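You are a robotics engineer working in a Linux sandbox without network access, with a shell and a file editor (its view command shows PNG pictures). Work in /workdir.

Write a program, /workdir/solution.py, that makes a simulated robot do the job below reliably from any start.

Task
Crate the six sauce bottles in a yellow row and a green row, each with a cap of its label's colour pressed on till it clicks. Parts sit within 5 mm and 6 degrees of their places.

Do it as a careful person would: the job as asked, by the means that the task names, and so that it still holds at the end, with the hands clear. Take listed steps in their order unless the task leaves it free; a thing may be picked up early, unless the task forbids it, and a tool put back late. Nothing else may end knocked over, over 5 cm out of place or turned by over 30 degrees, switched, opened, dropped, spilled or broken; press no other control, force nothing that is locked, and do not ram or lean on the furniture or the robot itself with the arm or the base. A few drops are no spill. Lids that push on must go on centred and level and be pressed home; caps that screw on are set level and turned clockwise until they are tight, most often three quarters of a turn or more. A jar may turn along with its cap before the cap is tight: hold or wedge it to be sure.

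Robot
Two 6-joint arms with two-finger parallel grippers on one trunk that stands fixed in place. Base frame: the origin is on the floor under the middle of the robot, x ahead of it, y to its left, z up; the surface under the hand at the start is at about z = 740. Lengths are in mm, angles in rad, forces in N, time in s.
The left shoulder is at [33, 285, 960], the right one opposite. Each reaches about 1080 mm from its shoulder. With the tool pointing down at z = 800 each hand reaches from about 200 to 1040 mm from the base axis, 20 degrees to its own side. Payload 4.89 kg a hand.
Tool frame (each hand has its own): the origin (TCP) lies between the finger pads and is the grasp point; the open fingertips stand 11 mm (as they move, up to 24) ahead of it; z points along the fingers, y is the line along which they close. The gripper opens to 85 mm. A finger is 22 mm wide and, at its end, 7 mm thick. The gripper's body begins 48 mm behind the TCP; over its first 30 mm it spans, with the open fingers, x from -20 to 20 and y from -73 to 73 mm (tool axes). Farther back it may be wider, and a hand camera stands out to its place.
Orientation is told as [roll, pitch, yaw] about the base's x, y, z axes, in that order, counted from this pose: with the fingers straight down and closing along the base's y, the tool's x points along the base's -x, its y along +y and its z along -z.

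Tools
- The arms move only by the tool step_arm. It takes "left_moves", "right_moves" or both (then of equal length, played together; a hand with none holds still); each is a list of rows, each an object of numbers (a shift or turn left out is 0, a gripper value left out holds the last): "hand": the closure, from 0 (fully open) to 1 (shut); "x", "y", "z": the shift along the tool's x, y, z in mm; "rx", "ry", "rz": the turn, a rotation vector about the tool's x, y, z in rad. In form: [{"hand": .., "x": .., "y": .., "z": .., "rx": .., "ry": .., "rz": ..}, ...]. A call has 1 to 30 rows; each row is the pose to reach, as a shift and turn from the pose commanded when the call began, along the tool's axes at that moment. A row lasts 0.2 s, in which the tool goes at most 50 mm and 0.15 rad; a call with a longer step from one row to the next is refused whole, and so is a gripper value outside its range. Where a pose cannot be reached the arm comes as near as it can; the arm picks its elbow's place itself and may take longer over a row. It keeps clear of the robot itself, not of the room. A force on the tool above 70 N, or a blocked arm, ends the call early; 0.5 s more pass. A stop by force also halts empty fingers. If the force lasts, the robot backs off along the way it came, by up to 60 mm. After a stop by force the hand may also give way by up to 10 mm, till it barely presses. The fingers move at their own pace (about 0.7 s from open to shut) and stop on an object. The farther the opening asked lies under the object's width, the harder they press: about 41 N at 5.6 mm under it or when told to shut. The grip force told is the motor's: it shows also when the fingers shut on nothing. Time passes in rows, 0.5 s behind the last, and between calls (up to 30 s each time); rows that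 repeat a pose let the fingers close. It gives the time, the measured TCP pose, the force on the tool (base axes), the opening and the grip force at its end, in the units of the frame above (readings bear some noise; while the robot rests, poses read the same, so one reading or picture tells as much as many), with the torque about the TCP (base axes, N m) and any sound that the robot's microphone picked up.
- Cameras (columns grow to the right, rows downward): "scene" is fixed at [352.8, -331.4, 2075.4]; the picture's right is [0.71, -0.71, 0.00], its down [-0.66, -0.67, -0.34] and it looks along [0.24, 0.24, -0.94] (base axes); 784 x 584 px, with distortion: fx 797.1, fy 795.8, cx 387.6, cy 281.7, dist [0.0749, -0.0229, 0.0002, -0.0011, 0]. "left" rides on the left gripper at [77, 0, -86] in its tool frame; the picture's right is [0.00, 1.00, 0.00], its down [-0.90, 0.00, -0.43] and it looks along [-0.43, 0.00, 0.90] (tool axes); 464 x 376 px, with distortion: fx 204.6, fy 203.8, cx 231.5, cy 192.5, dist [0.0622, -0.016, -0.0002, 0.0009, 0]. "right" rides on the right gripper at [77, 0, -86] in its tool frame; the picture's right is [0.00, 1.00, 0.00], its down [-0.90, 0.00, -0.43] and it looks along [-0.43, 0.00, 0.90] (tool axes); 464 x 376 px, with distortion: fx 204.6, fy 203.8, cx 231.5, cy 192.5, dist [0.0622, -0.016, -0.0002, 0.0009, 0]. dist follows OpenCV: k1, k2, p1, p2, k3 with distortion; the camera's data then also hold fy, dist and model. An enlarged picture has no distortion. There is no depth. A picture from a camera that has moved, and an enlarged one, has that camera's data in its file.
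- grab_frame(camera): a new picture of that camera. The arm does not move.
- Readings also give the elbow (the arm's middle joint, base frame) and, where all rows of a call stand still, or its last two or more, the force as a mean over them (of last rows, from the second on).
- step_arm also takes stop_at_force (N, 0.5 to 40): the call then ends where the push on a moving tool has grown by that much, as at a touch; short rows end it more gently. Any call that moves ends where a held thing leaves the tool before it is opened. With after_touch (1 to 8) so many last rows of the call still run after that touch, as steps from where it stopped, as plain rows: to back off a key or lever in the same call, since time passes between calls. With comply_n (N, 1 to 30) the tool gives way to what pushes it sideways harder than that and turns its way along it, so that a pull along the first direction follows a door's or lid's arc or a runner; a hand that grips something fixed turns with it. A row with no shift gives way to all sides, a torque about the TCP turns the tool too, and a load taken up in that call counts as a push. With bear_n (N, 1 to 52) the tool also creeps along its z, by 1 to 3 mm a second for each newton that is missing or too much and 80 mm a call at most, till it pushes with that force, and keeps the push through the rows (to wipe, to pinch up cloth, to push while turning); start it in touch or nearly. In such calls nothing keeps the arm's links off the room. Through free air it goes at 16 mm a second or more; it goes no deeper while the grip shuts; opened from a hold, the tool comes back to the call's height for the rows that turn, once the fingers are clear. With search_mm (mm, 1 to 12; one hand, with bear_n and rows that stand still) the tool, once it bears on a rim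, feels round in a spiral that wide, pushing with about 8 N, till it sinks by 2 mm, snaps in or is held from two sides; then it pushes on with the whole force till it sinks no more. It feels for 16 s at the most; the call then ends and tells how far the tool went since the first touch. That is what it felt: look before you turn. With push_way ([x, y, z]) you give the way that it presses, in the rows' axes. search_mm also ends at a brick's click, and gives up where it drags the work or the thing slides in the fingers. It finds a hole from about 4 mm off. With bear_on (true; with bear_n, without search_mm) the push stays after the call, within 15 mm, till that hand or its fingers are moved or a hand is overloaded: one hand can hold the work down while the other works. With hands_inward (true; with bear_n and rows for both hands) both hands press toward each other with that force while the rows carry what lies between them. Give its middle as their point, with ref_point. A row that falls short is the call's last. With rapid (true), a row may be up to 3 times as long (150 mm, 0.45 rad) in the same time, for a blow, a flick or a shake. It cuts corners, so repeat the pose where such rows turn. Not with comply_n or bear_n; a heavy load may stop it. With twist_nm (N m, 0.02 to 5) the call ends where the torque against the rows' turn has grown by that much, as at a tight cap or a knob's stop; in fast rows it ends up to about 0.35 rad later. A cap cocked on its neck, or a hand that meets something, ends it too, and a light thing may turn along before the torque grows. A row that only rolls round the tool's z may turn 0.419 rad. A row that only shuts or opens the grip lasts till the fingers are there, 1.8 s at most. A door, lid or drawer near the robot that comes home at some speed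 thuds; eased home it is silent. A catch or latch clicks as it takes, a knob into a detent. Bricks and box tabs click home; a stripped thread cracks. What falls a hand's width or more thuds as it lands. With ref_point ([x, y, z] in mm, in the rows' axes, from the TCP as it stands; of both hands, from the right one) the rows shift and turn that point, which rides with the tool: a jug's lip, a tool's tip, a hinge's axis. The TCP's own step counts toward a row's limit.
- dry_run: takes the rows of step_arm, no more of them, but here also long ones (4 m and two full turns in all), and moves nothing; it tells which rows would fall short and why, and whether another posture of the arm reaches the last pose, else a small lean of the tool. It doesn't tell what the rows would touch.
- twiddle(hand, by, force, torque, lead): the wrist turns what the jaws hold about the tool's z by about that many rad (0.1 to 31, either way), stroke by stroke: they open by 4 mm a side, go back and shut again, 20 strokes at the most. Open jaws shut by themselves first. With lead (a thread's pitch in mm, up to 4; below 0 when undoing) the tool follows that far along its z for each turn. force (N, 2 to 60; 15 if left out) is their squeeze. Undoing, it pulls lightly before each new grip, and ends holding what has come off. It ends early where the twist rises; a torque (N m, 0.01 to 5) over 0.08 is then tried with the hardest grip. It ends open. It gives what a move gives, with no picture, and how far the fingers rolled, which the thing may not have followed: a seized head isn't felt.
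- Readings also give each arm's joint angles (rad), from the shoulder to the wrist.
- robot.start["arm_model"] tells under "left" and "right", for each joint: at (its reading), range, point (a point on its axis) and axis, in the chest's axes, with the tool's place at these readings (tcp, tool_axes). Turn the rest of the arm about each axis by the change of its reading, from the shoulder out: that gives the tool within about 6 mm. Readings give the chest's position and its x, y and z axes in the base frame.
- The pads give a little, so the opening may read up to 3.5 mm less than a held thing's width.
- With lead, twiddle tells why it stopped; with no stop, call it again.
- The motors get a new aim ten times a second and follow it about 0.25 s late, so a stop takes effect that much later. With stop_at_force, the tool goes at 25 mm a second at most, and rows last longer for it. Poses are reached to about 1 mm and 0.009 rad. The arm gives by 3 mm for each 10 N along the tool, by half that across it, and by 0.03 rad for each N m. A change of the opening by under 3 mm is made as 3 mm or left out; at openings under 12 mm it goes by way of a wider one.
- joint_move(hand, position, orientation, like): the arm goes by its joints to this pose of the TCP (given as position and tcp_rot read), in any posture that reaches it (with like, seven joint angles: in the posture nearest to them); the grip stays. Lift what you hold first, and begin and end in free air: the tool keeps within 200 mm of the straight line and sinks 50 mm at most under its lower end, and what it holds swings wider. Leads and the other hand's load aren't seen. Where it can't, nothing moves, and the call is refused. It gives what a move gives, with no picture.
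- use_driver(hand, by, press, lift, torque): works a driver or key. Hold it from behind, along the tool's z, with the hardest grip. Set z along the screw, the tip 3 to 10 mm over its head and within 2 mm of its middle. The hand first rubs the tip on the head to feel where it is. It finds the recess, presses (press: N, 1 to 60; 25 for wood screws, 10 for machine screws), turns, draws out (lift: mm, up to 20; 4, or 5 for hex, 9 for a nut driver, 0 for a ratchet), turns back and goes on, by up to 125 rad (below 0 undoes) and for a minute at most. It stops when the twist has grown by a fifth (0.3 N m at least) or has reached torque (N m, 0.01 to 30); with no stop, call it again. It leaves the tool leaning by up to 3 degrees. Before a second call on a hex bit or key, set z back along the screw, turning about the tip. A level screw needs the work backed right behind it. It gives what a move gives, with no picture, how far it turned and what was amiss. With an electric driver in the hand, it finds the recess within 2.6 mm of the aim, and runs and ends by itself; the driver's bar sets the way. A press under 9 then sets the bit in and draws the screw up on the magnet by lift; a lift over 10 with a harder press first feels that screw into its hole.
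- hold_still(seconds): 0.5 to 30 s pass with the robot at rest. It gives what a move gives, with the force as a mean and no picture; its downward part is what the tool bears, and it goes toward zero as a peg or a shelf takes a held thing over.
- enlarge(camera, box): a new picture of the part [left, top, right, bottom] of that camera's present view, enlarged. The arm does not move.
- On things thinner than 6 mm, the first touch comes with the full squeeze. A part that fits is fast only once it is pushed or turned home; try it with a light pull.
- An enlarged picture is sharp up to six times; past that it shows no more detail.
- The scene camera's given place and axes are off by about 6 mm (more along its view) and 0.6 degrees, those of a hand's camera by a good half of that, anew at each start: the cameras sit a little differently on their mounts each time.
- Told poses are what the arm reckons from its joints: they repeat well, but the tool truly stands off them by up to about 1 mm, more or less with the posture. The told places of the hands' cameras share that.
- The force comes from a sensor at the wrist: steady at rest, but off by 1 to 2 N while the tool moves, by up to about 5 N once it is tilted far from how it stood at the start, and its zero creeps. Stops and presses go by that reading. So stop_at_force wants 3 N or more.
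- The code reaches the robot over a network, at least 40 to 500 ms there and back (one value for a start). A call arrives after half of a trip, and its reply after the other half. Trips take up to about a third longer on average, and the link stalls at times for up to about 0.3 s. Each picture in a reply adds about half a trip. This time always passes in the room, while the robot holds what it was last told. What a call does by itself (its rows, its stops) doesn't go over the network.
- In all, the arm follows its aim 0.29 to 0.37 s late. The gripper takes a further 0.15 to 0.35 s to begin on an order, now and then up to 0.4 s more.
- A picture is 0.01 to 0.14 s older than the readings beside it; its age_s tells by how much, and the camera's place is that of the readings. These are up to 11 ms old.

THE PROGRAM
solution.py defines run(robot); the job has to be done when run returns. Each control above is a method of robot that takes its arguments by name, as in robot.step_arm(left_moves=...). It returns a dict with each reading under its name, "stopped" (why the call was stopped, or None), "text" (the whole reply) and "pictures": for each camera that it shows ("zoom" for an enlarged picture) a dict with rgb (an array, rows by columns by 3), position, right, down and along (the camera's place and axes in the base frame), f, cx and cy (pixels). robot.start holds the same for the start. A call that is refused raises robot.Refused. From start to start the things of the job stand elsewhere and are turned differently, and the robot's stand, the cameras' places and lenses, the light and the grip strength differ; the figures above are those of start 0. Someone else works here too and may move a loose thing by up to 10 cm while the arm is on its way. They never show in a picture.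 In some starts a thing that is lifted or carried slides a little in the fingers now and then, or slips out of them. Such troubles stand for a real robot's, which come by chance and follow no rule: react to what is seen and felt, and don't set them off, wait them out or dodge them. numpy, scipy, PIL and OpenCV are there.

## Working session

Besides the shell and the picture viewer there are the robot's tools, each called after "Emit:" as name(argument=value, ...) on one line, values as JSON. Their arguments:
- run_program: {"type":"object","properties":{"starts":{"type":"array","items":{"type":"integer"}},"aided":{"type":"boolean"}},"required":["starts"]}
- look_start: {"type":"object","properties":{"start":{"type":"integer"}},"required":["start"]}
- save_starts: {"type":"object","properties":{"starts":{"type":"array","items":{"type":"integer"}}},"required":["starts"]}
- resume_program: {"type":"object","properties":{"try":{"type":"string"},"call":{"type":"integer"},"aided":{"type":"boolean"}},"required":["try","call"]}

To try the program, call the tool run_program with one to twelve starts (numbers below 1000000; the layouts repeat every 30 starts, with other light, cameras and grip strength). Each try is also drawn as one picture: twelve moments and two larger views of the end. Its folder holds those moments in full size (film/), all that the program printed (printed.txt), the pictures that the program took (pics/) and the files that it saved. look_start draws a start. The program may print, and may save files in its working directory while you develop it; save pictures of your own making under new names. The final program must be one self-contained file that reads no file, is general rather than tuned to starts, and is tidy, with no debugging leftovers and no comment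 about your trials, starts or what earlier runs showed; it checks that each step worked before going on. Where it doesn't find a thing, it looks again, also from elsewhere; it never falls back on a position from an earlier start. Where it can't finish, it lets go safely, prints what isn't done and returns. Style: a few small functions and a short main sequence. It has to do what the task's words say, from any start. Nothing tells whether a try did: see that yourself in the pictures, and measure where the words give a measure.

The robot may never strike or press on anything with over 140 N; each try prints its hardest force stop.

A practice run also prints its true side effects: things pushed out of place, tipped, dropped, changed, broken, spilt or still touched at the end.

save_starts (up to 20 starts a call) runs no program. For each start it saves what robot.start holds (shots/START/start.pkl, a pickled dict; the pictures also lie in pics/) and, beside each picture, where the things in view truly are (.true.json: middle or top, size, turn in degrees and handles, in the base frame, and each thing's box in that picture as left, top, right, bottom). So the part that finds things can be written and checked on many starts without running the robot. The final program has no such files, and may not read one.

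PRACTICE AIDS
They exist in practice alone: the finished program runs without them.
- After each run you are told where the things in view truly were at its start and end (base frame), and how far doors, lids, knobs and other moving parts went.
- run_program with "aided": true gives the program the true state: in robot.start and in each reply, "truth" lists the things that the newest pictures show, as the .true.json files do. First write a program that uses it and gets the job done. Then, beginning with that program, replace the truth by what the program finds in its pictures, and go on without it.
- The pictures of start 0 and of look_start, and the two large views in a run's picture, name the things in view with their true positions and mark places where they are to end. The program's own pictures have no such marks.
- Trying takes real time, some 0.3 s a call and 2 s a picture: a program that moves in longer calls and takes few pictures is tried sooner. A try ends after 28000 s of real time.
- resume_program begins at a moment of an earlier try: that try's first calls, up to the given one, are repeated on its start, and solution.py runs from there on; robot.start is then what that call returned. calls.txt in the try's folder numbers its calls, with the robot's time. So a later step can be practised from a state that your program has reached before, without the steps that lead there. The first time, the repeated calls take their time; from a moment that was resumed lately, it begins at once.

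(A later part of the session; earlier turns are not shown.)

Emit:
run_program(starts=[136,137,138,139,140,141,142,143,144,145,146,147])

```text
start 136: the program ran to its end; ended at 487 s after 296 calls; force stops 0; side effects: none; picture: runs/023_start136/film.png
truly, at the start (base frame, mm): bottle crate middle [634.0, 6.0, 781.0], turned 102.0 degrees; yellow label sauce bottle middle [463.0, 259.0, 830.0], turned 72.0 degrees; yellow label sauce bottle middle [507.0, -322.0, 830.0], turned -100.0 degrees; yellow label sauce bottle middle [694.0, 226.0, 830.0], turned -158.0 degrees; green label sauce bottle middle [376.0, -110.0, 830.0], turned 83.0 degrees; green label sauce bottle middle [546.0, 351.0, 830.0], turned 178.0 degrees; green label sauce bottle middle [657.0, -277.0, 830.0], turned 165.0 degrees; yellow bottle cap middle [406.0, 110.0, 748.0], turned -84.0 degrees; yellow bottle cap middle [595.0, -166.0, 748.0], turned 173.0 degrees; yellow bottle cap middle [771.0, 10.0, 748.0], turned 131.0 degrees; green bottle cap middle [508.0, -201.0, 748.0], turned -100.0 degrees; green bottle cap middle [504.0, -114.0, 748.0], turned -104.0 degrees; green bottle cap middle [567.0, -219.0, 748.0], turned -89.0 degrees; leaflet middle [909.0, 0.0, 873.0], turned -90.0 degrees
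truly, at the end (base frame, mm): bottle crate middle [634.0, 6.0, 781.0], turned 102.0 degrees; yellow label sauce bottle middle [603.0, 1.0, 838.0], turned 57.0 degrees; yellow label sauce bottle middle [615.0, -65.0, 838.0], turned -81.0 degrees; yellow label sauce bottle middle [588.0, 66.0, 838.0], turned -174.0 degrees; green label sauce bottle middle [653.0, 77.0, 838.0], turned 109.0 degrees; green label sauce bottle middle [680.0, -51.0, 838.0], turned 149.0 degrees; green label sauce bottle middle [666.0, 13.0, 838.0], turned -142.0 degrees; yellow bottle cap middle [615.0, -65.0, 923.0], turned -84.0 degrees; yellow bottle cap middle [603.0, 1.0, 923.0], turned 170.0 degrees; yellow bottle cap middle [588.0, 66.0, 923.0], turned -128.0 degrees; green bottle cap middle [680.0, -51.0, 923.0], turned -49.0 degrees; green bottle cap middle [666.0, 13.0, 923.0], turned -73.0 degrees; green bottle cap middle [653.0, 77.0, 923.0], turned -41.0 degrees

start 137: the program ran to its end; ended at 503 s after 298 calls; force stops 0; side effects: none; picture: runs/023_start137/film.png
truly, at the start (base frame, mm): bottle crate middle [675.0, -4.0, 781.0], turned -87.0 degrees; yellow label sauce bottle middle [800.0, 60.0, 830.0], turned -93.0 degrees; yellow label sauce bottle middle [580.0, -173.0, 830.0], turned 79.0 degrees; yellow label sauce bottle middle [834.0, 346.0, 830.0], turned 110.0 degrees; green label sauce bottle middle [481.0, -31.0, 830.0], turned 162.0 degrees; green label sauce bottle middle [625.0, 392.0, 830.0], turned -125.0 degrees; green label sauce bottle middle [819.0, -265.0, 830.0], turned -93.0 degrees; yellow bottle cap middle [700.0, 221.0, 748.0], turned -5.0 degrees; yellow bottle cap middle [471.0, -129.0, 748.0],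 turned 63.0 degrees; yellow bottle cap middle [478.0, 92.0, 748.0], turned 102.0 degrees; green bottle cap middle [575.0, 315.0, 748.0], turned 167.0 degrees; green bottle cap middle [479.0, 191.0, 748.0], turned -45.0 degrees; green bottle cap middle [541.0, 156.0, 748.0], turned 175.0 degrees; leaflet middle [966.0, 4.0, 873.0], turned -89.0 degrees
truly, at the end (base frame, mm): bottle crate middle [675.0, -4.0, 781.0], turned -87.0 degrees; yellow label sauce bottle middle [639.0, 61.0, 838.0], turned -115.0 degrees; yellow label sauce bottle middle [642.0, -7.0, 838.0], turned 104.0 degrees; yellow label sauce bottle middle [645.0, -72.0, 838.0], turned 91.0 degrees; green label sauce bottle middle [705.0, 63.0, 838.0], turned 150.0 degrees; green label sauce bottle middle [712.0, -68.0, 838.0], turned -159.0 degrees; green label sauce bottle middle [708.0, -2.0, 838.0], turned -41.0 degrees; yellow bottle cap middle [645.0, -72.0, 923.0], turned -27.0 degrees; yellow bottle cap middle [642.0, -7.0, 923.0], turned 78.0 degrees; yellow bottle cap middle [639.0, 61.0, 923.0], turned 94.0 degrees; green bottle cap middle [712.0, -68.0, 923.0], turned 126.0 degrees; green bottle cap middle [708.0, -2.0, 923.0], turned -64.0 degrees; green bottle cap middle [705.0, 63.0, 923.0], turned 159.0 degrees

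start 138: the program ran to its end; ended at 482 s after 297 calls; force stops 0; side effects: none; picture: runs/023_start138/film.png
truly, at the start (base frame, mm): bottle crate middle [663.0, -54.0, 781.0], turned -174.0 degrees; yellow label sauce bottle middle [598.0, 302.0, 830.0], turned -142.0 degrees; yellow label sauce bottle middle [770.0, -265.0, 830.0], turned -79.0 degrees; yellow label sauce bottle middle [432.0, 355.0, 830.0], turned -174.0 degrees; green label sauce bottle middle [653.0, -376.0, 830.0], turned 45.0 degrees; green label sauce bottle middle [827.0, 356.0, 830.0], turned 138.0 degrees; green label sauce bottle middle [585.0, -201.0, 830.0], turned 9.0 degrees; yellow bottle cap middle [396.0, -84.0, 748.0], turned -28.0 degrees; yellow bottle cap middle [763.0, 201.0, 748.0], turned -89.0 degrees; yellow bottle cap middle [462.0, 179.0, 748.0], turned 97.0 degrees; green bottle cap middle [685.0, 133.0, 748.0], turned -175.0 degrees; green bottle cap middle [396.0, -151.0, 748.0], turned -145.0 degrees; green bottle cap middle [647.0, -270.0, 748.0], turned -85.0 degrees; leaflet middle [913.0, 81.0, 873.0], turned -91.0 degrees
truly, at the end (base frame, mm): bottle crate middle [663.0, -54.0, 781.0], turned -174.0 degrees; yellow label sauce bottle middle [659.0, -20.0, 838.0], turned -165.0 degrees; yellow label sauce bottle middle [594.0, -28.0, 838.0], turned -40.0 degrees; yellow label sauce bottle middle [725.0, -13.0, 838.0], turned 148.0 degrees; green label sauce bottle middle [732.0, -79.0, 838.0], turned 68.0 degrees; green label sauce bottle middle [666.0, -86.0, 838.0], turned 118.0 degrees; green label sauce bottle middle [601.0, -93.0, 838.0], turned 18.0 degrees; yellow bottle cap middle [594.0, -28.0, 923.0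], turned -21.0 degrees; yellow bottle cap middle [725.0, -13.0, 923.0], turned -105.0 degrees; yellow bottle cap middle [659.0, -20.0, 923.0], turned 93.0 degrees; green bottle cap middle [601.0, -93.0, 923.0], turned -179.0 degrees; green bottle cap middle [666.0, -86.0, 923.0], turned -169.0 degrees; green bottle cap middle [732.0, -79.0, 923.0], turned -73.0 degrees

start 139: the program ran to its end; ended at 513 s after 300 calls; force stops 0; side effects: none; picture: runs/023_start139/film.png
truly, at the start (base frame, mm): bottle crate middle [636.0, 31.0, 781.0], turned -89.0 degrees; yellow label sauce bottle middle [642.0, 299.0, 830.0], turned 171.0 degrees; yellow label sauce bottle middle [587.0, -255.0, 830.0], turned -16.0 degrees; yellow label sauce bottle middle [798.0, 195.0, 830.0], turned 93.0 degrees; green label sauce bottle middle [564.0, -154.0, 830.0], turned -109.0 degrees; green label sauce bottle middle [855.0, 405.0, 830.0], turned -171.0 degrees; green label sauce bottle middle [702.0, -176.0, 830.0], turned -40.0 degrees; yellow bottle cap middle [380.0, 106.0, 748.0], turned -13.0 degrees; yellow bottle cap middle [439.0, 207.0, 748.0], turned 77.0 degrees; yellow bottle cap middle [456.0, -137.0, 748.0], turned -81.0 degrees; green bottle cap middle [720.0, 329.0, 748.0], turned 18.0 degrees; green bottle cap middle [430.0, 287.0, 748.0], turned -74.0 degrees; green bottle cap middle [522.0, -11.0, 748.0], turned 115.0 degrees
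truly, at the end (base frame, mm): bottle crate middle [636.0, 31.0, 781.0], turned -89.0 degrees; yellow label sauce bottle middle [602.0, 32.0, 838.0], turned 147.0 degrees; yellow label sauce bottle middle [605.0, -35.0, 838.0], turned 1.0 degrees; yellow label sauce bottle middle [602.0, 97.0, 838.0], turned 65.0 degrees; green label sauce bottle middle [667.0, 99.0, 838.0], turned -81.0 degrees; green label sauce bottle middle [670.0, -33.0, 838.0], turned 154.0 degrees; green label sauce bottle middle [669.0, 32.0, 838.0], turned -9.0 degrees; yellow bottle cap middle [602.0, 97.0, 923.0], turned -12.0 degrees; yellow bottle cap middle [605.0, -35.0, 923.0], turned 66.0 degrees; yellow bottle cap middle [602.0, 32.0, 923.0], turned -77.0 degrees; green bottle cap middle [667.0, 99.0, 923.0], turned 87.0 degrees; green bottle cap middle [670.0, -33.0, 923.0], turned -110.0 degrees; green bottle cap middle [669.0, 32.0, 923.0], turned 156.0 degrees

start 140: the program ran to its end; ended at 522 s after 316 calls; force stops 0; side effects: none; picture: runs/023_start140/film.png
truly, at the start (base frame, mm): bottle crate middle [717.0, 23.0, 781.0], turned -86.0 degrees; yellow label sauce bottle middle [519.0, 311.0, 830.0], turned -114.0 degrees; yellow label sauce bottle middle [656.0, -351.0, 830.0], turned 60.0 degrees; yellow label sauce bottle middle [759.0, 206.0, 830.0], turned 94.0 degrees; green label sauce bottle middle [650.0, -216.0, 830.0], turned -39.0 degrees; green label sauce bottle middle [654.0, 317.0, 830.0], turned 41.0 degrees; green label sauce bottle middle [748.0, -228.0, 830.0], turned -105.0 degrees; yellow bottle cap middle [503.0, -46.0, 748.0], turned -152.0 degrees; yellow bottle cap middle [568.0, -91.0, 748.0], turned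 -83.0 degrees; yellow bottle cap middle [837.0, 43.0, 748.0], turned 52.0 degrees; green bottle cap middle [847.0, -121.0, 748.0], turned 137.0 degrees; green bottle cap middle [657.0, 201.0, 748.0], turned 72.0 degrees; green bottle cap middle [834.0, -197.0, 748.0], turned -66.0 degrees; leaflet middle [1005.0, -63.0, 873.0], turned -93.0 degrees
truly, at the end (base frame, mm): bottle crate middle [717.0, 23.0, 781.0], turned -86.0 degrees; yellow label sauce bottle middle [684.0, 23.0, 838.0], turned -152.0 degrees; yellow label sauce bottle middle [688.0, -45.0, 838.0], turned 79.0 degrees; yellow label sauce bottle middle [679.0, 88.0, 838.0], turned 69.0 degrees; green label sauce bottle middle [745.0, 90.0, 838.0], turned 14.0 degrees; green label sauce bottle middle [751.0, 26.0, 838.0], turned -15.0 degrees; green label sauce bottle middle [754.0, -41.0, 838.0], turned -90.0 degrees; yellow bottle cap middle [679.0, 88.0, 923.0], turned -149.0 degrees; yellow bottle cap middle [684.0, 23.0, 923.0], turned -64.0 degrees; yellow bottle cap middle [688.0, -45.0, 923.0], turned 27.0 degrees; green bottle cap middle [751.0, 26.0, 923.0], turned -165.0 degrees; green bottle cap middle [745.0, 90.0, 923.0], turned 82.0 degrees; green bottle cap middle [754.0, -41.0, 923.0], turned -23.0 degrees

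start 141: the program ran to its end; ended at 532 s after 336 calls; force stops 0; side effects: none; picture: runs/023_start141/film.png
truly, at the start (base frame, mm): bottle crate middle [648.0, 64.0, 781.0], turned -98.0 degrees; yellow label sauce bottle middle [490.0, 352.0, 830.0], turned -114.0 degrees; yellow label sauce bottle middle [648.0, -215.0, 830.0], turned 90.0 degrees; yellow label sauce bottle middle [429.0, 226.0, 830.0], turned 16.0 degrees; green label sauce bottle middle [468.0, -96.0, 830.0], turned -49.0 degrees; green label sauce bottle middle [630.0, 356.0, 830.0], turned 126.0 degrees; green label sauce bottle middle [751.0, -181.0, 830.0], turned 121.0 degrees; yellow bottle cap middle [581.0, 259.0, 748.0], turned -129.0 degrees; yellow bottle cap middle [490.0, 17.0, 748.0], turned -24.0 degrees; yellow bottle cap middle [779.0, -64.0, 748.0], turned 44.0 degrees; green bottle cap middle [607.0, -122.0, 748.0], turned 144.0 degrees; green bottle cap middle [709.0, 281.0, 748.0], turned 155.0 degrees; green bottle cap middle [512.0, 213.0, 748.0], turned 1.0 degrees
truly, at the end (base frame, mm): bottle crate middle [648.0, 64.0, 781.0], turned -98.0 degrees; yellow label sauce bottle middle [623.0, 135.0, 838.0], turned -133.0 degrees; yellow label sauce bottle middle [614.0, 67.0, 838.0], turned 112.0 degrees; yellow label sauce bottle middle [605.0, 5.0, 838.0], turned -9.0 degrees; green label sauce bottle middle [671.0, -6.0, 838.0], turned -39.0 degrees; green label sauce bottle middle [688.0, 126.0, 838.0], turned 108.0 degrees; green label sauce bottle middle [681.0, 59.0, 838.0], turned 155.0 degrees; yellow bottle cap middle [623.0, 135.0, 923.0], turned -168.0 degrees; yellow bottle cap middle [605.0, 5.0, 923.0],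 turned -35.0 degrees; yellow bottle cap middle [614.0, 67.0, 923.0], turned 59.0 degrees; green bottle cap middle [681.0, 59.0, 923.0], turned 124.0 degrees; green bottle cap middle [688.0, 126.0, 923.0], turned 112.0 degrees; green bottle cap middle [671.0, -6.0, 923.0], turned 80.0 degrees
Setback with a yellow cap: it has moved.

start 142: the program ran to its end; ended at 958 s after 589 calls; force stops 0; side effects: tuco bottle cap on the floor; picture: runs/023_start142/film.png
truly, at the start (base frame, mm): bottle crate middle [594.0, 24.0, 781.0], turned 5.0 degrees; yellow label sauce bottle middle [576.0, 202.0, 830.0], turned -37.0 degrees; yellow label sauce bottle middle [598.0, -131.0, 830.0], turned -71.0 degrees; yellow label sauce bottle middle [672.0, 260.0, 830.0], turned -173.0 degrees; green label sauce bottle middle [833.0, -219.0, 830.0], turned 16.0 degrees; green label sauce bottle middle [760.0, 395.0, 830.0], turned 178.0 degrees; green label sauce bottle middle [600.0, -311.0, 830.0], turned 72.0 degrees; yellow bottle cap middle [466.0, 221.0, 748.0], turned -50.0 degrees; yellow bottle cap middle [687.0, -119.0, 748.0], turned -60.0 degrees; yellow bottle cap middle [533.0, 323.0, 748.0], turned -14.0 degrees; green bottle cap middle [362.0, 46.0, 748.0], turned -170.0 degrees; green bottle cap middle [410.0, 347.0, 748.0], turned -82.0 degrees; green bottle cap middle [748.0, -237.0, 748.0], turned -66.0 degrees; leaflet middle [875.0, 111.0, 873.0], turned -88.0 degrees
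truly, at the end (base frame, mm): bottle crate middle [594.0, 24.0, 781.0], turned 5.0 degrees; yellow label sauce bottle middle [589.0, 59.0, 838.0], turned -49.0 degrees; yellow label sauce bottle middle [524.0, 51.0, 838.0], turned -64.0 degrees; yellow label sauce bottle middle [656.0, 65.0, 838.0], turned 156.0 degrees; green label sauce bottle middle [530.0, -17.0, 838.0], turned 41.0 degrees; green label sauce bottle middle [661.0, -2.0, 838.0], turned 146.0 degrees; green label sauce bottle middle [596.0, -9.0, 838.0], turned 102.0 degrees; yellow bottle cap middle [292.0, 754.0, 8.0], turned 111.0 degrees; yellow bottle cap middle [589.0, 59.0, 923.0], turned -60.0 degrees; yellow bottle cap middle [656.0, 65.0, 923.0], turned -48.0 degrees; green bottle cap middle [596.0, -9.0, 923.0], turned -158.0 degrees; green bottle cap middle [530.0, -17.0, 923.0], turned 137.0 degrees; green bottle cap middle [661.0, -2.0, 923.0], turned -46.0 degrees
Setback with a green cap: it has moved.
Setback with a yellow cap: it is not on the bottle.
Setback with a yellow cap: it is not where it was.
Setback with a yellow cap: it is not where it was.
Setback with a yellow cap: it is not where it was.
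Not done: a cell of the yellow row has no cap.

start 143: the program ran to its end; ended at 501 s after 297 calls; force stops 0; side effects: none; picture: runs/023_start143/film.png
truly, at the start (base frame, mm): bottle crate middle [691.0, -8.0, 781.0], turned -92.0 degrees; yellow label sauce bottle middle [587.0, 253.0, 830.0], turned -91.0 degrees; yellow label sauce bottle middle [798.0, -193.0, 830.0], turned 81.0 degrees; yellow label sauce bottle middle [501.0, 269.0, 830.0], turned 110.0 degrees; green label sauce bottle middle [545.0, -352.0, 830.0], turned -144.0 degrees; green label sauce bottle middle [664.0, 195.0, 830.0], turned 176.0 degrees; green label sauce bottle middle [748.0, -341.0, 830.0], turned 9.0 degrees; yellow bottle cap middle [628.0, 383.0, 748.0], turned 123.0 degrees; yellow bottle cap middle [492.0, 130.0, 748.0], turned 16.0 degrees; yellow bottle cap middle [546.0, -25.0, 748.0], turned 97.0 degrees; green bottle cap middle [583.0, 46.0, 748.0], turned -85.0 degrees; green bottle cap middle [460.0, -112.0, 748.0], turned 129.0 degrees; green bottle cap middle [480.0, -223.0, 748.0], turned -42.0 degrees
truly, at the end (base frame, mm): bottle crate middle [691.0, -8.0, 781.0], turned -92.0 degrees; yellow label sauce bottle middle [658.0, -6.0, 838.0], turned -124.0 degrees; yellow label sauce bottle middle [655.0, -74.0, 838.0], turned 108.0 degrees; yellow label sauce bottle middle [658.0, 60.0, 838.0], turned 100.0 degrees; green label sauce bottle middle [725.0, 56.0, 838.0], turned -117.0 degrees; green label sauce bottle middle [721.0, -74.0, 838.0], turned 131.0 degrees; green label sauce bottle middle [724.0, -10.0, 838.0], turned 64.0 degrees; yellow bottle cap middle [658.0, 60.0, 923.0], turned 81.0 degrees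; yellow bottle cap middle [658.0, -6.0, 923.0], turned 0.0 degrees; yellow bottle cap middle [655.0, -74.0, 923.0], turned 104.0 degrees; green bottle cap middle [721.0, -74.0, 923.0], turned -131.0 degrees; green bottle cap middle [724.0, -10.0, 923.0], turned 138.0 degrees; green bottle cap middle [725.0, 56.0, 923.0], turned -16.0 degrees

start 144: the program ran to its end; ended at 559 s after 327 calls; force stops 0; side effects: none; picture: runs/023_start144/film.png
truly, at the start (base frame, mm): bottle crate middle [630.0, -50.0, 781.0], turned -90.0 degrees; yellow label sauce bottle middle [496.0, 149.0, 830.0], turned 90.0 degrees; yellow label sauce bottle middle [534.0, -442.0, 830.0], turned 11.0 degrees; yellow label sauce bottle middle [664.0, 249.0, 830.0], turned 176.0 degrees; green label sauce bottle middle [562.0, -261.0, 830.0], turned 12.0 degrees; green label sauce bottle middle [746.0, -69.0, 830.0], turned 86.0 degrees; green label sauce bottle middle [718.0, -229.0, 830.0], turned 170.0 degrees; yellow bottle cap middle [653.0, 342.0, 748.0], turned 143.0 degrees; yellow bottle cap middle [508.0, -187.0, 748.0], turned -121.0 degrees; yellow bottle cap middle [517.0, -111.0, 748.0], turned -163.0 degrees; green bottle cap middle [643.0, 127.0, 748.0], turned -66.0 degrees; green bottle cap middle [522.0, 237.0, 748.0], turned -177.0 degrees; green bottle cap middle [471.0, 4.0, 748.0], turned 157.0 degrees
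truly, at the end (base frame, mm): bottle crate middle [630.0, -50.0, 781.0], turned -90.0 degrees; yellow label sauce bottle middle [597.0, 17.0, 838.0], turned 84.0 degrees; yellow label sauce bottle middle [597.0, -116.0, 838.0], turned 43.0 degrees; yellow label sauce bottle middle [597.0, -49.0, 838.0], turned 150.0 degrees; green label sauce bottle middle [663.0, -116.0, 838.0], turned 21.0 degrees; green label sauce bottle middle [663.0, 16.0, 838.0], turned 109.0 degrees; green label sauce bottle middle [663.0, -50.0, 838.0], turned -145.0 degrees; yellow bottle cap middle [597.0, -116.0, 923.0], turned 109.0 degrees; yellow bottle cap middle [597.0, -49.0, 923.0], turned -99.0 degrees; yellow bottle cap middle [597.0, 17.0, 923.0], turned -128.0 degrees; green bottle cap middle [663.0, 16.0, 923.0], turned -58.0 degrees; green bottle cap middle [663.0, -50.0, 923.0], turned -162.0 degrees; green bottle cap middle [663.0, -116.0, 923.0], turned 145.0 degrees
Setback with a yellow bottle: it is not in the fingers.

start 145: the program ran to its end; ended at 502 s after 300 calls; force stops 0; side effects: none; picture: runs/023_start145/film.png
truly, at the start (base frame, mm): bottle crate middle [697.0, 21.0, 781.0], turned 9.0 degrees; yellow label sauce bottle middle [426.0, 9.0, 830.0], turned 17.0 degrees; yellow label sauce bottle middle [644.0, -226.0, 830.0], turned -102.0 degrees; yellow label sauce bottle middle [717.0, 178.0, 830.0], turned -66.0 degrees; green label sauce bottle middle [527.0, -274.0, 830.0], turned -3.0 degrees; green label sauce bottle middle [744.0, 280.0, 830.0], turned 91.0 degrees; green label sauce bottle middle [733.0, -145.0, 830.0], turned 129.0 degrees; yellow bottle cap middle [493.0, -126.0, 748.0], turned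 106.0 degrees; yellow bottle cap middle [466.0, 186.0, 748.0], turned 149.0 degrees; yellow bottle cap middle [559.0, -161.0, 748.0], turned -53.0 degrees; green bottle cap middle [558.0, 209.0, 748.0], turned -112.0 degrees; green bottle cap middle [427.0, -149.0, 748.0], turned -11.0 degrees; green bottle cap middle [807.0, -159.0, 748.0], turned 176.0 degrees
truly, at the end (base frame, mm): bottle crate middle [697.0, 21.0, 781.0], turned 9.0 degrees; yellow label sauce bottle middle [626.0, 44.0, 838.0], turned 32.0 degrees; yellow label sauce bottle middle [692.0, 54.0, 838.0], turned -68.0 degrees; yellow label sauce bottle middle [758.0, 66.0, 838.0], turned -88.0 degrees; green label sauce bottle middle [702.0, -11.0, 838.0], turned 12.0 degrees; green label sauce bottle middle [767.0, -1.0, 838.0], turned 71.0 degrees; green label sauce bottle middle [638.0, -22.0, 838.0], turned 141.0 degrees; yellow bottle cap middle [692.0, 54.0, 923.0], turned 123.0 degrees; yellow bottle cap middle [626.0, 44.0, 923.0], turned 145.0 degrees; yellow bottle cap middle [758.0, 66.0, 923.0], turned -30.0 degrees; green bottle cap middle [767.0, -1.0, 923.0], turned -122.0 degrees; green bottle cap middle [638.0, -22.0, 923.0], turned -12.0 degrees; green bottle cap middle [702.0, -11.0, 923.0], turned -171.0 degrees

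start 146: the program ran to its end; ended at 556 s after 296 calls; force stops 0; side effects: none; picture: runs/023_start146/film.png
truly, at the start (base frame, mm): bottle crate middle [630.0, -50.0, 781.0], turned -90.0 degrees; yellow label sauce bottle middle [621.0, 329.0, 830.0], turned -67.0 degrees; yellow label sauce bottle middle [548.0, -246.0, 830.0], turned -64.0 degrees; yellow label sauce bottle middle [717.0, 237.0, 830.0], turned -26.0 degrees; green label sauce bottle middle [802.0, -338.0, 830.0], turned 30.0 degrees; green label sauce bottle middle [764.0, 99.0, 830.0], turned -100.0 degrees; green label sauce bottle middle [758.0, -83.0, 830.0], turned 145.0 degrees; yellow bottle cap middle [598.0, 182.0, 748.0], turned -86.0 degrees; yellow bottle cap middle [585.0, 110.0, 748.0], turned -157.0 degrees; yellow bottle cap middle [476.0, 161.0, 748.0], turned -89.0 degrees; green bottle cap middle [472.0, -96.0, 748.0], turned 21.0 degrees; green bottle cap middle [445.0, -167.0, 748.0], turned -66.0 degrees; green bottle cap middle [347.0, -43.0, 748.0], turned 5.0 degrees; leaflet middle [915.0, -70.0, 873.0], turned -91.0 degrees
truly, at the end (base frame, mm): bottle crate middle [630.0, -50.0, 781.0], turned -90.0 degrees; yellow label sauce bottle middle [597.0, -114.0, 838.0], turned -88.0 degrees; yellow label sauce bottle middle [597.0, 14.0, 838.0], turned -44.0 degrees; yellow label sauce bottle middle [597.0, -49.0, 838.0], turned -51.0 degrees; green label sauce bottle middle [663.0, -117.0, 838.0], turned 50.0 degrees; green label sauce bottle middle [663.0, -49.0, 838.0], turned -128.0 degrees; green label sauce bottle middle [663.0, 15.0, 838.0], turned 170.0 degrees; yellow bottle cap middle [597.0, -49.0, 923.0], turned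 -88.0 degrees; yellow bottle cap middle [597.0, 14.0, 923.0], turned -118.0 degrees; yellow bottle cap middle [597.0, -114.0, 923.0], turned -102.0 degrees; green bottle cap middle [663.0, -49.0, 923.0], turned 29.0 degrees; green bottle cap middle [663.0, -117.0, 923.0], turned -43.0 degrees; green bottle cap middle [663.0, 15.0, 923.0], turned 3.0 degrees

start 147: the program ran to its end; ended at 541 s after 330 calls; force stops 0; side effects: none; picture: runs/023_start147/film.png
truly, at the start (base frame, mm): bottle crate middle [653.0, 56.0, 781.0], turned 156.0 degrees; yellow label sauce bottle middle [382.0, 214.0, 830.0], turned 43.0 degrees; yellow label sauce bottle middle [762.0, -304.0, 830.0], turned 148.0 degrees; yellow label sauce bottle middle [585.0, 276.0, 830.0], turned -41.0 degrees; green label sauce bottle middle [533.0, -177.0, 830.0], turned -76.0 degrees; green label sauce bottle middle [438.0, 333.0, 830.0], turned -172.0 degrees; green label sauce bottle middle [387.0, -121.0, 830.0], turned -137.0 degrees; yellow bottle cap middle [632.0, 420.0, 748.0], turned -44.0 degrees; yellow bottle cap middle [395.0, 72.0, 748.0], turned -100.0 degrees; yellow bottle cap middle [651.0, -129.0, 748.0], turned -66.0 degrees; green bottle cap middle [479.0, -44.0, 748.0], turned -12.0 degrees; green bottle cap middle [478.0, -286.0, 748.0], turned 81.0 degrees; green bottle cap middle [759.0, -104.0, 748.0], turned 139.0 degrees
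truly, at the end (base frame, mm): bottle crate middle [653.0, 56.0, 781.0], turned 156.0 degrees; yellow label sauce bottle middle [580.0, 55.0, 838.0], turned 11.0 degrees; yellow label sauce bottle middle [699.0, -1.0, 838.0], turned 171.0 degrees; yellow label sauce bottle middle [639.0, 27.0, 838.0], turned -90.0 degrees; green label sauce bottle middle [667.0, 86.0, 838.0], turned -93.0 degrees; green label sauce bottle middle [726.0, 61.0, 838.0], turned 172.0 degrees; green label sauce bottle middle [606.0, 114.0, 838.0], turned -165.0 degrees; yellow bottle cap middle [699.0, -1.0, 923.0], turned -108.0 degrees; yellow bottle cap middle [580.0, 55.0, 923.0], turned -105.0 degrees; yellow bottle cap middle [639.0, 27.0, 923.0], turned -69.0 degrees; green bottle cap middle [667.0, 86.0, 923.0], turned 7.0 degrees; green bottle cap middle [726.0, 61.0, 923.0], turned 84.0 degrees; green bottle cap middle [606.0, 114.0, 923.0], turned 174.0 degrees
Setback with a yellow cap: it has moved.
```

```bash
cd /workdir; ls runs/023_start142; ls runs/023_start142/pics | head -100; cat runs/023_start142/printed.txt; wc -l runs/023_start142/calls.txt
```

```text
calls.txt
film
film.png
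pics
printed.txt
solution.py
000_left.json
000_left.png
000_right.json
000_right.png
000_scene.json
000_scene.png
002_zoom.json
002_zoom.png
003_zoom.json
003_zoom.png
004_zoom.json
004_zoom.png
005_zoom.json
005_zoom.png
008_zoom.json
008_zoom.png
009_zoom.json
009_zoom.png
010_zoom.json
010_zoom.png
011_zoom.json
011_zoom.png
013_zoom.json
013_zoom.png
015_zoom.json
015_zoom.png
016_zoom.json
016_zoom.png
017_zoom.json
017_zoom.png
019_zoom.json
019_zoom.png
020_zoom.json
020_zoom.png
022_zoom.json
022_zoom.png
023_zoom.json
023_zoom.png
027_zoom.json
027_zoom.png
029_zoom.json
029_zoom.png
032_zoom.json
032_zoom.png
034_zoom.json
034_zoom.png
039_zoom.json
039_zoom.png
041_zoom.json
041_zoom.png
044_zoom.json
044_zoom.png
046_zoom.json
046_zoom.png
052_zoom.json
052_zoom.png
054_zoom.json
054_zoom.png
062_zoom.json
062_zoom.png
065_zoom.json
065_zoom.png
071_zoom.json
071_zoom.png
077_zoom.json
077_zoom.png
080_zoom.json
080_zoom.png
087_zoom.json
087_zoom.png
090_zoom.json
090_zoom.png
096_zoom.json
096_zoom.png
101_zoom.json
101_zoom.png
103_zoom.json
103_zoom.png
110_zoom.json
110_zoom.png
113_zoom.json
113_zoom.png
119_zoom.json
119_zoom.png
125_zoom.json
125_zoom.png
127_zoom.json
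127_zoom.png
129_zoom.json
129_zoom.png
136_zoom.json
136_zoom.png
137_zoom.json
137_zoom.png
138_zoom.json
138_zoom.png
139_zoom.json
139_zoom.png
141_zoom.json
141_zoom.png
Setback with a green cap: it has moved.
Setback with a yellow cap: it is not on the bottle.
Setback with a yellow cap: it is not where it was.
Setback with a yellow cap: it is not where it was.
Setback with a yellow cap: it is not where it was.
Not done: a cell of the yellow row has no cap.
589 runs/023_start142/calls.txt
```

View /workdir/runs/023_start142/film.png

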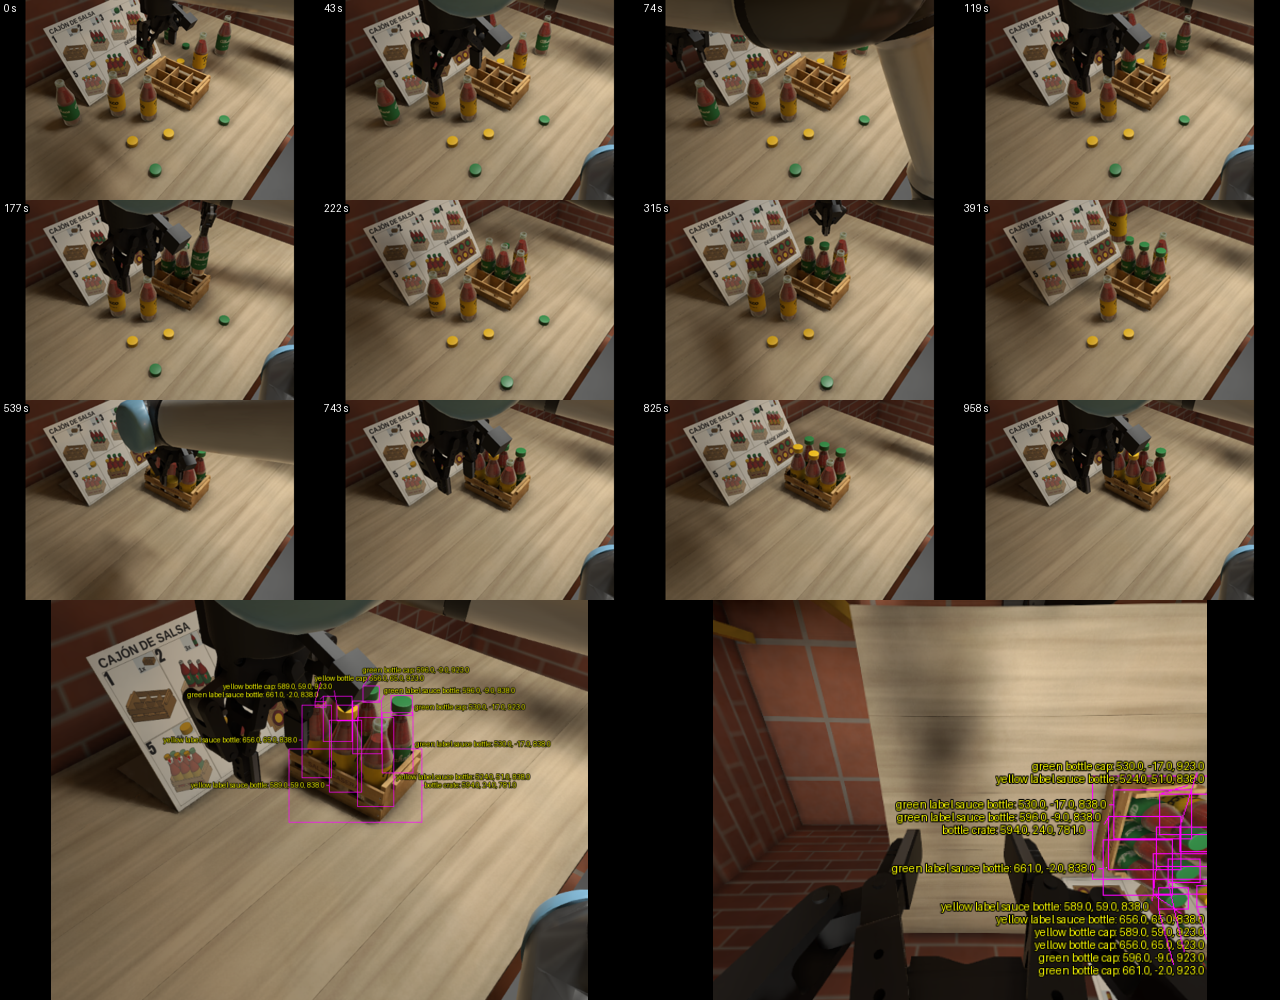

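```bash
cd /workdir; cut -c1-260 runs/023_start142/calls.txt | awk 'NR>=400 && NR<=500'
```

```text
400 706.4 s step_arm
401 706.7 s enlarge
402 707.2 s enlarge
403 707.7 s enlarge
404 708.2 s enlarge
405 710.8 s step_arm
406 711.1 s enlarge
407 711.6 s enlarge
408 712.1 s enlarge
409 712.6 s enlarge
410 715.6 s step_arm
411 716.0 s enlarge
412 716.5 s enlarge
413 717.0 s enlarge
414 717.4 s enlarge
415 720.0 s step_arm
416 720.4 s enlarge
417 720.9 s enlarge
418 721.4 s enlarge
419 721.9 s enlarge
420 729.7 s step_arm
421 733.7 s step_arm
422 734.9 s step_arm
423 735.2 s enlarge
424 736.6 s step_arm
425 737.0 s enlarge
426 738.4 s step_arm
427 739.6 s step_arm
428 743.4 s step_arm
429 746.6 s step_arm
430 747.0 s enlarge
431 747.4 s enlarge
432 747.9 s enlarge
433 748.5 s enlarge
434 751.0 s step_arm
435 751.4 s enlarge
436 751.9 s enlarge
437 752.4 s enlarge
438 752.9 s enlarge
439 755.9 s step_arm
440 756.2 s enlarge
441 756.8 s enlarge
442 757.2 s enlarge
443 757.8 s enlarge
444 760.3 s step_arm
445 760.7 s enlarge
446 761.1 s enlarge
447 761.6 s enlarge
448 762.2 s enlarge
449 768.7 s step_arm
450 772.8 s step_arm
451 774.0 s step_arm
452 774.3 s enlarge
453 775.7 s step_arm
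454 776.0 s enlarge
455 777.5 s step_arm
456 778.7 s step_arm
457 782.5 s step_arm
458 786.5 s step_arm
459 786.9 s enlarge
460 787.4 s enlarge
461 787.9 s enlarge
462 788.4 s enlarge
463 791.3 s step_arm
464 791.6 s enlarge
465 792.1 s enlarge
466 792.6 s enlarge
467 793.1 s enlarge
468 796.3 s step_arm
469 796.6 s enlarge
470 797.1 s enlarge
471 797.6 s enlarge
472 798.1 s enlarge
473 800.9 s step_arm
474 801.2 s enlarge
475 801.8 s enlarge
476 802.3 s enlarge
477 802.8 s enlarge
478 808.5 s step_arm
479 811.1 s step_arm
480 815.1 s step_arm
481 815.5 s enlarge
482 815.9 s enlarge
483 816.5 s enlarge
484 817.0 s enlarge
485 819.8 s step_arm
486 820.1 s enlarge
487 820.6 s enlarge
488 821.1 s enlarge
489 821.6 s enlarge
490 824.6 s step_arm
491 824.9 s enlarge
492 825.4 s enlarge
493 825.9 s enlarge
494 826.4 s enlarge
495 829.2 s step_arm
496 829.5 s enlarge
497 830.0 s enlarge
498 830.6 s enlarge
499 831.1 s enlarge
500 838.1 s step_arm
```

```bash
cd /workdir; cat solution.py | sed -n 1,330p
```

```text
"""Crates six sauce bottles in a green and a yellow row and presses a matching cap on each.

The work follows the leaflet on the table: green bottles in the back row, their caps, then the
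yellow bottles in the front row and their caps. A cap that the full crate would hem in is first
laid out in the open. Everything is found with the hand cameras.
Lengths are in mm, angles in rad, forces in N; places are in the robot's base frame.
"""
from collections import Counter
from contextlib import suppress
from dataclasses import dataclass, field
from itertools import product

import cv2
import numpy as np
from scipy.optimize import least_squares
from scipy.spatial.transform import Rotation

TABLE = 740.0
UP = np.array([0.0, 0.0, 1.0])
CRATE_SIZE = np.array([116.5, 69.5, 82.0])       # half length, half width, height
CRATE_FLOOR, CELL_PITCH = TABLE + 8, 66.0
LEAFLET_HALF_WIDTH, LEAFLET_HEIGHT = 210.0, 265.0
SETBACKS_EACH, SETBACKS_IN_ALL = 5, 15           # after so many, a thing or the job is given up


class Setback(Exception):
    """A step did not go as it should."""


def turn(angle):
    return Rotation.from_euler("z", angle).as_matrix()


def placed(points, pose):
    """Points of a thing that stands on the table at pose (x, y, yaw), in the base frame."""
    return np.asarray(points, float) @ turn(pose[2]).T + [pose[0], pose[1], TABLE]


def relative(points, pose):
    """Points of the base frame, in the frame of a thing that stands at this pose."""
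    return (np.asarray(points, float) - [pose[0], pose[1], TABLE]) @ turn(pose[2])


def distance(a, b):
    return np.hypot(a[0] - b[0], a[1] - b[1])


# ---------------------------------------------------------------- pictures

# Mixes of log red, green and blue. Their steps across an edge change little with the light.
BRIGHT = np.array([1, 1, 1]) / 3
PAINT = np.array([-0.6, 1.2, -0.6])     # green and yellow against table, crate and sauce
FROST = np.array([-1.0, 0.5, 0.8])      # a bottle's mouth against what lies round it
WOOD = np.array([1.5, 0.0, -1.5])       # the crate against the table, the table against paper


class View:
    """An enlarged picture of a hand camera, with that camera's mounting error (mm, mrad)."""

    def __init__(self, picture, error):
        self.picture, self.error = picture, error
        self.log = cv2.GaussianBlur(np.log(picture["rgb"].astype(np.float32) + 15), (0, 0), 0.8)

    def camera(self, error=None):
        error = self.error if error is None else error
        axes = np.column_stack([self.picture[k] for k in ("right", "down", "along")])
        return (self.picture["position"] + axes @ error[:3],
                axes @ Rotation.from_rotvec(error[3:] / 1000).as_matrix())

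    def project(self, points, error=None):
        return project(points, *self.camera(error), self.picture)

    def shows(self, points):
        """Whether these points lie well inside the picture and out of glare."""
        pixels = self.project(points)
        inside = ((pixels > 12) & (pixels < np.array(self.log.shape[1::-1]) - 12)).all(axis=-1)
        column, row = (pixels * inside[..., None]).astype(int).T
        return inside & (self.picture["rgb"][row, column].min(axis=-1) < 200)


def project(points, position, axes, lens):
    seen = (points - position) @ axes
    return seen[..., :2] / np.maximum(seen[..., 2:], 1) * lens["f"] + [lens["cx"], lens["cy"]]


def sample(image, pixels):
    """The image's values at these pixels (rows by columns by 2); NaN outside the picture."""
    return cv2.remap(image, pixels.astype(np.float32), None, cv2.INTER_LINEAR,
                     borderMode=cv2.BORDER_CONSTANT, borderValue=(np.nan,) * 3)


# ---------------------------------------------------------------- the things and their outlines
# An outline is a pair: short strokes (two points each) and, for each stroke, the colour mix
# that a picture has more of on its left than on its right.

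def strokes(points, mix):
    points = np.asarray(points, float)
    return np.stack([points[:-1], points[1:]], axis=1), np.tile(mix, (len(points) - 1, 1))


def arc(radius, z, first, last, mix):
    """Part of a level circle; the angles are in degrees from the side that faces the camera."""
    angles = np.radians(np.arange(first, last + 1, 8))
    return strokes([(radius * np.cos(a), radius * np.sin(a), z) for a in angles], mix)


def joined(*outlines):
    return tuple(np.concatenate(part) for part in zip(*outlines))


def crate_outline():
    """The top edges of the crate's end walls, handles, dividers and sides, in its own frame."""
    across = [(96.7, 55, 80.5, -BRIGHT), (107.4, 55, 80.5, WOOD), (117, 35, 78, WOOD),
              (35.4, 52, 58.5, BRIGHT), (30.6, 52, 58.5, -BRIGHT)]
    along = [(90, 63.5, 71, -BRIGHT), (90, 70.5, 70.5, WOOD), (85, 2.4, 58.5, BRIGHT)]
    ends, mixes = joined(*[strokes(np.linspace((u, -v, z), (u, v, z), 13), mix) for u, v, z, mix in across],
                         *[strokes(np.linspace((u, v, z), (-u, v, z), 19), mix) for u, v, z, mix in along])
    return joined((ends, mixes), (ends * [-1, -1, 1], mixes))


CRATE_ENDS, CRATE_MIXES = crate_outline()
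LABEL_TOP = arc(28.7, 99, -56, 56, -PAINT)
LABEL = joined(LABEL_TOP, arc(28.7, 29, -48, 48, PAINT),
               strokes(np.linspace((8, 27.6, 32), (8, 27.6, 90), 9), PAINT),
               strokes(np.linspace((8, -27.6, 90), (8, -27.6, 32), 9), PAINT))
MOUTH = joined(arc(8.8, 180, 0, 360, -FROST), arc(12.7, 179, 112, 248, FROST), arc(13.7, 174, -64, 64, FROST))
NECK = joined(MOUTH, LABEL_TOP)
CAP_RIM = joined(arc(17.8, 15, 96, 264, PAINT), arc(17.5, 0, -80, 80, PAINT))
CAP_HOLLOW = arc(14.3, 16.4, 0, 360, -BRIGHT)      # shows only on a cap that lies on its top


@dataclass(eq=False)
class Kind:
    name: str
    outline: tuple
    radius: float
    height: float
    grip_width: float
    grip_height: float      # where the fingers hold it, over its foot
    grip_ahead: float       # how far that point lies ahead of the TCP
    seat: float             # its foot's height once it is set in place
    carry: float            # the TCP's height while it is carried


BOTTLE = Kind("bottle", LABEL, 28.5, 180, 27, 174, 8, CRATE_FLOOR, 1138)
CAP = Kind("cap", CAP_RIM, 18, 16.4, 35.5, 11, 15, CRATE_FLOOR + 168.5, 1000)


@dataclass(eq=False)
class Thing:
    kind: Kind
    colour: str
    xy: np.ndarray

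    def foot(self):
        return np.r_[self.xy, TABLE]


# ---------------------------------------------------------------- fitting outlines to pictures

def facing(view, ends, feet):
    """The strokes of a round thing with its foot at each of these places, turned to the camera."""
    away = view.camera()[0] - feet
    heading = np.exp(1j * np.arctan2(away[..., 1], away[..., 0]))[..., None, None]
    turned = (ends[..., 0] + 1j * ends[..., 1]) * heading
    return np.stack(np.broadcast_arrays(turned.real, turned.imag, ends[..., 2]), axis=-1) + feet[..., None, None, :]


def middles_and_normals(ends):
    along = ends[..., 1, :] - ends[..., 0, :]
    return ends.mean(axis=-2), along[..., ::-1] * [1, -1] / np.linalg.norm(along, axis=-1)[..., None]


def contrast(view, pixels, normals, mixes, gap):
    step = sample(view.log, pixels + gap * normals) - sample(view.log, pixels - gap * normals)
    return np.nan_to_num((step * mixes).sum(axis=-1))


def match(view, ends, mixes, gap=2.0):
    """How well an outline shows (1 at best), for each placing of its strokes' ends in pixels."""
    ends = ends.reshape(-1, *ends.shape[-3:])
    return np.tanh(contrast(view, *middles_and_normals(ends), mixes, gap) / 0.08).mean(axis=-1)


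def search(view, ends, mixes, reach, step):
    """How well an outline shows at best when shifted over the table, and that shift."""
    ticks = np.arange(-reach, reach + step, step)
    shifts = np.array([(x, y, 0) for x in ticks for y in ticks])
    pixel = np.linalg.norm(ends.mean(axis=(0, 1)) - view.camera()[0]) / view.picture["f"]
    scores = match(view, view.project(ends + shifts[:, None, None]), mixes, max(0.7 * step / pixel, 1.5))
    return scores.max(), shifts[scores.argmax()]


def nearest_edges(view, ends, mixes, reach):
    """For each stroke: the strongest edge pixel across it, its normal and its weight."""
    middles, normals = middles_and_normals(ends)
    offsets = np.arange(-reach, reach + 0.1, 0.25)[:, None]
    strength = contrast(view, middles + offsets[..., None] * normals, normals, mixes, 0.8)
    strength *= np.exp(-(offsets / reach) ** 2 / 2)
    best = strength.argmax(axis=0)
    weights = np.clip(strength.max(axis=0) / 0.06, 0, 1) * (best > 0) * (best < len(offsets) - 1)
    return middles + offsets[best] * normals, normals, weights


def refine(model, values, spreads):
    """Adjusts values, which may be off by spreads, till the model's outlines lie on the edges.

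    The model gives (view, stroke ends in pixels, mixes) for each view. Returns (match, values).
    """
    start = values = np.array(values, float)
    for reach in (6, 4, 3, 2.5):
        edges = [nearest_edges(*seen, reach) for seen in model(values)]

        def misfit(trial):
            gaps = [((ends.mean(axis=1) - pixels) * normals).sum(axis=1) * weights
                    for (_, ends, _), (pixels, normals, weights) in zip(model(trial), edges)]
            return np.concatenate([*gaps, (trial - start) / spreads])

        values = least_squares(misfit, values, loss="soft_l1", f_scale=reach / 6, x_scale=spreads).x
    return np.mean([match(*seen) for seen in model(values)]), values


def locate(view, outline, foot, reach):
    """How well a round, upright thing shows near where its foot should be, and where that is."""
    ends, mixes = outline
    foot = foot + search(view, facing(view, ends, foot), mixes, reach, 1.0)[1]
    ends = facing(view, ends, foot)
    score, shift = refine(lambda d: [(view, view.project(ends + [*d, 0]), mixes)], [0, 0], [3, 3])
    return score, foot + [*shift, 0]


def locate_held_bottle(view, foot):
    """The same for a bottle in the fingers, which may have slid down or tilted in them."""
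    ends, mixes = joined(MOUTH, LABEL)
    lever = 1 - ends[..., 2:] / BOTTLE.grip_height
    ends = facing(view, ends, foot)

    def model(d):
        return [(view, view.project(ends + d[:3] + lever * [*d[3:], 0]), mixes)]

    trials = [np.array([0, 0, z, x, y]) for z in range(-18, 3, 2) for x in range(-8, 9, 2) for y in range(-8, 9, 2)]
    rough = trials[match(view, np.array([model(d)[0][1] for d in trials]), mixes, 3).argmax()]
    score, d = refine(model, rough, [1, 1, 4, 3, 3])
    return score, foot + d[:3] + [*d[3:], 0]


def fit_crate(views, pose):
    """How well the crate shows, and its pose, very near the one given."""
    return refine(lambda p: [(view, view.project(placed(CRATE_ENDS, p)), CRATE_MIXES) for view in views],
                  pose, [5, 5, 0.05])


def calibrate(views, pose):
    """Fits the crate's pose and the mounting error of a camera that saw it from several sides."""
    def model(values):
        return [(view, view.project(placed(CRATE_ENDS, values[:3]), values[3:]), CRATE_MIXES) for view in views]

    def apparent(view):
        turned = [pose + [0, 0, yaw] for yaw in np.radians([-3, -1.5, 0, 1.5, 3])]
        found = [search(view, placed(CRATE_ENDS, p), CRATE_MIXES, 16, 2) for p in turned]
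        best = np.argmax([score for score, _ in found])
        return view.project(placed(CRATE_ENDS, turned[best] + found[best][1]))

    def misfit(values):
        return np.r_[np.ravel([ends for _, ends, _ in model(values)] - seen) / 10, values[3:] / 4]

    seen = np.array([apparent(view) for view in views])
    rough = least_squares(misfit, np.r_[pose, np.zeros(6)], loss="soft_l1").x
    return refine(model, rough, [5, 5, 0.05, 5, 5, 5, 5, 5, 5])


# ---------------------------------------------------------------- finding things on the table

GRID_STEP = 3.0
GRID = np.stack(np.meshgrid(np.arange(165, 1020, GRID_STEP), np.arange(-660, 660, GRID_STEP), TABLE,
                            indexing="ij"), axis=-1)[:, :, 0]


def relief(views, mix, height):
    """A map of the fine detail that all views show at this height over the table."""
    maps = []
    for view in views:
        level = view.log @ np.float32(mix)
        detail = np.tanh((level - cv2.GaussianBlur(level, (0, 0), 6)) / 0.1)
        maps.append(sample(detail, view.project(GRID + height * UP)))
    return np.nansum(maps, axis=0) / (np.isfinite(maps).sum(axis=0) + 1)


def best_pose(layers, yaws):
    """The score and (x, y, yaw) at which patterns (functions of own x, y) fit their maps best."""
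    x, y = GRID_STEP * np.mgrid[-100:101, -100:101]
    trials = []
    for yaw in yaws:
        u, v = x * np.cos(yaw) + y * np.sin(yaw), y * np.cos(yaw) - x * np.sin(yaw)
        score = 0
        for flat, pattern in layers:
            kernel = pattern(u, v)
            score += cv2.filter2D(flat, -1, kernel / np.abs(kernel).sum(), borderType=cv2.BORDER_CONSTANT)
        trials.append((score.max(), *GRID.reshape(-1, 3)[score.argmax(), :2], yaw))
    return max(trials)[0], np.array(max(trials)[1:])


def find_crate(views):
    """How well the crate shows, and its rough pose, from the bright tops of walls and dividers."""
    def ridge(offset, width):
        return (1 - (offset / width) ** 2) * np.exp(-(offset / width) ** 2 / 2)

    def dividers(u, v):
        return ridge(v, 4) * (abs(u) < 90) + ridge(abs(u) - CELL_PITCH / 2, 4) * (abs(v) < 58)

    def walls(u, v):
        return ridge(abs(v) - 67, 5) * (abs(u) < 100) + ridge(abs(u) - 103, 7) * (abs(v) < 65)

    layers = [(relief(views, BRIGHT, 59), dividers), (relief(views, BRIGHT, 75), walls)]
    return best_pose(layers, np.radians(np.arange(-90, 90, 3)))


def find_leaflet(views, crate):
    """How well the standing leaflet's front edge shows, and the pose of its middle."""
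    def edge(u, v):
        beyond = abs(v) - LEAFLET_HALF_WIDTH
        return -u * np.exp(-(u / 5) ** 2 / 2) * np.select([beyond < 0, beyond < 80], [1, -1.5])

    off_crate = (abs(relative(GRID, crate)) > CRATE_SIZE + 30).any(axis=-1)
    return best_pose([(relief(views, WOOD - BRIGHT, 0) * off_crate, edge)], np.radians(np.arange(-30, 31, 1.5)))


def evidence(views, kind, feet, gap=2.0, thinning=1):
    """For each place, how well the views agree that the painted part of such a thing is there."""
    ends, mixes = (part[::thinning] for part in kind.outline)
```

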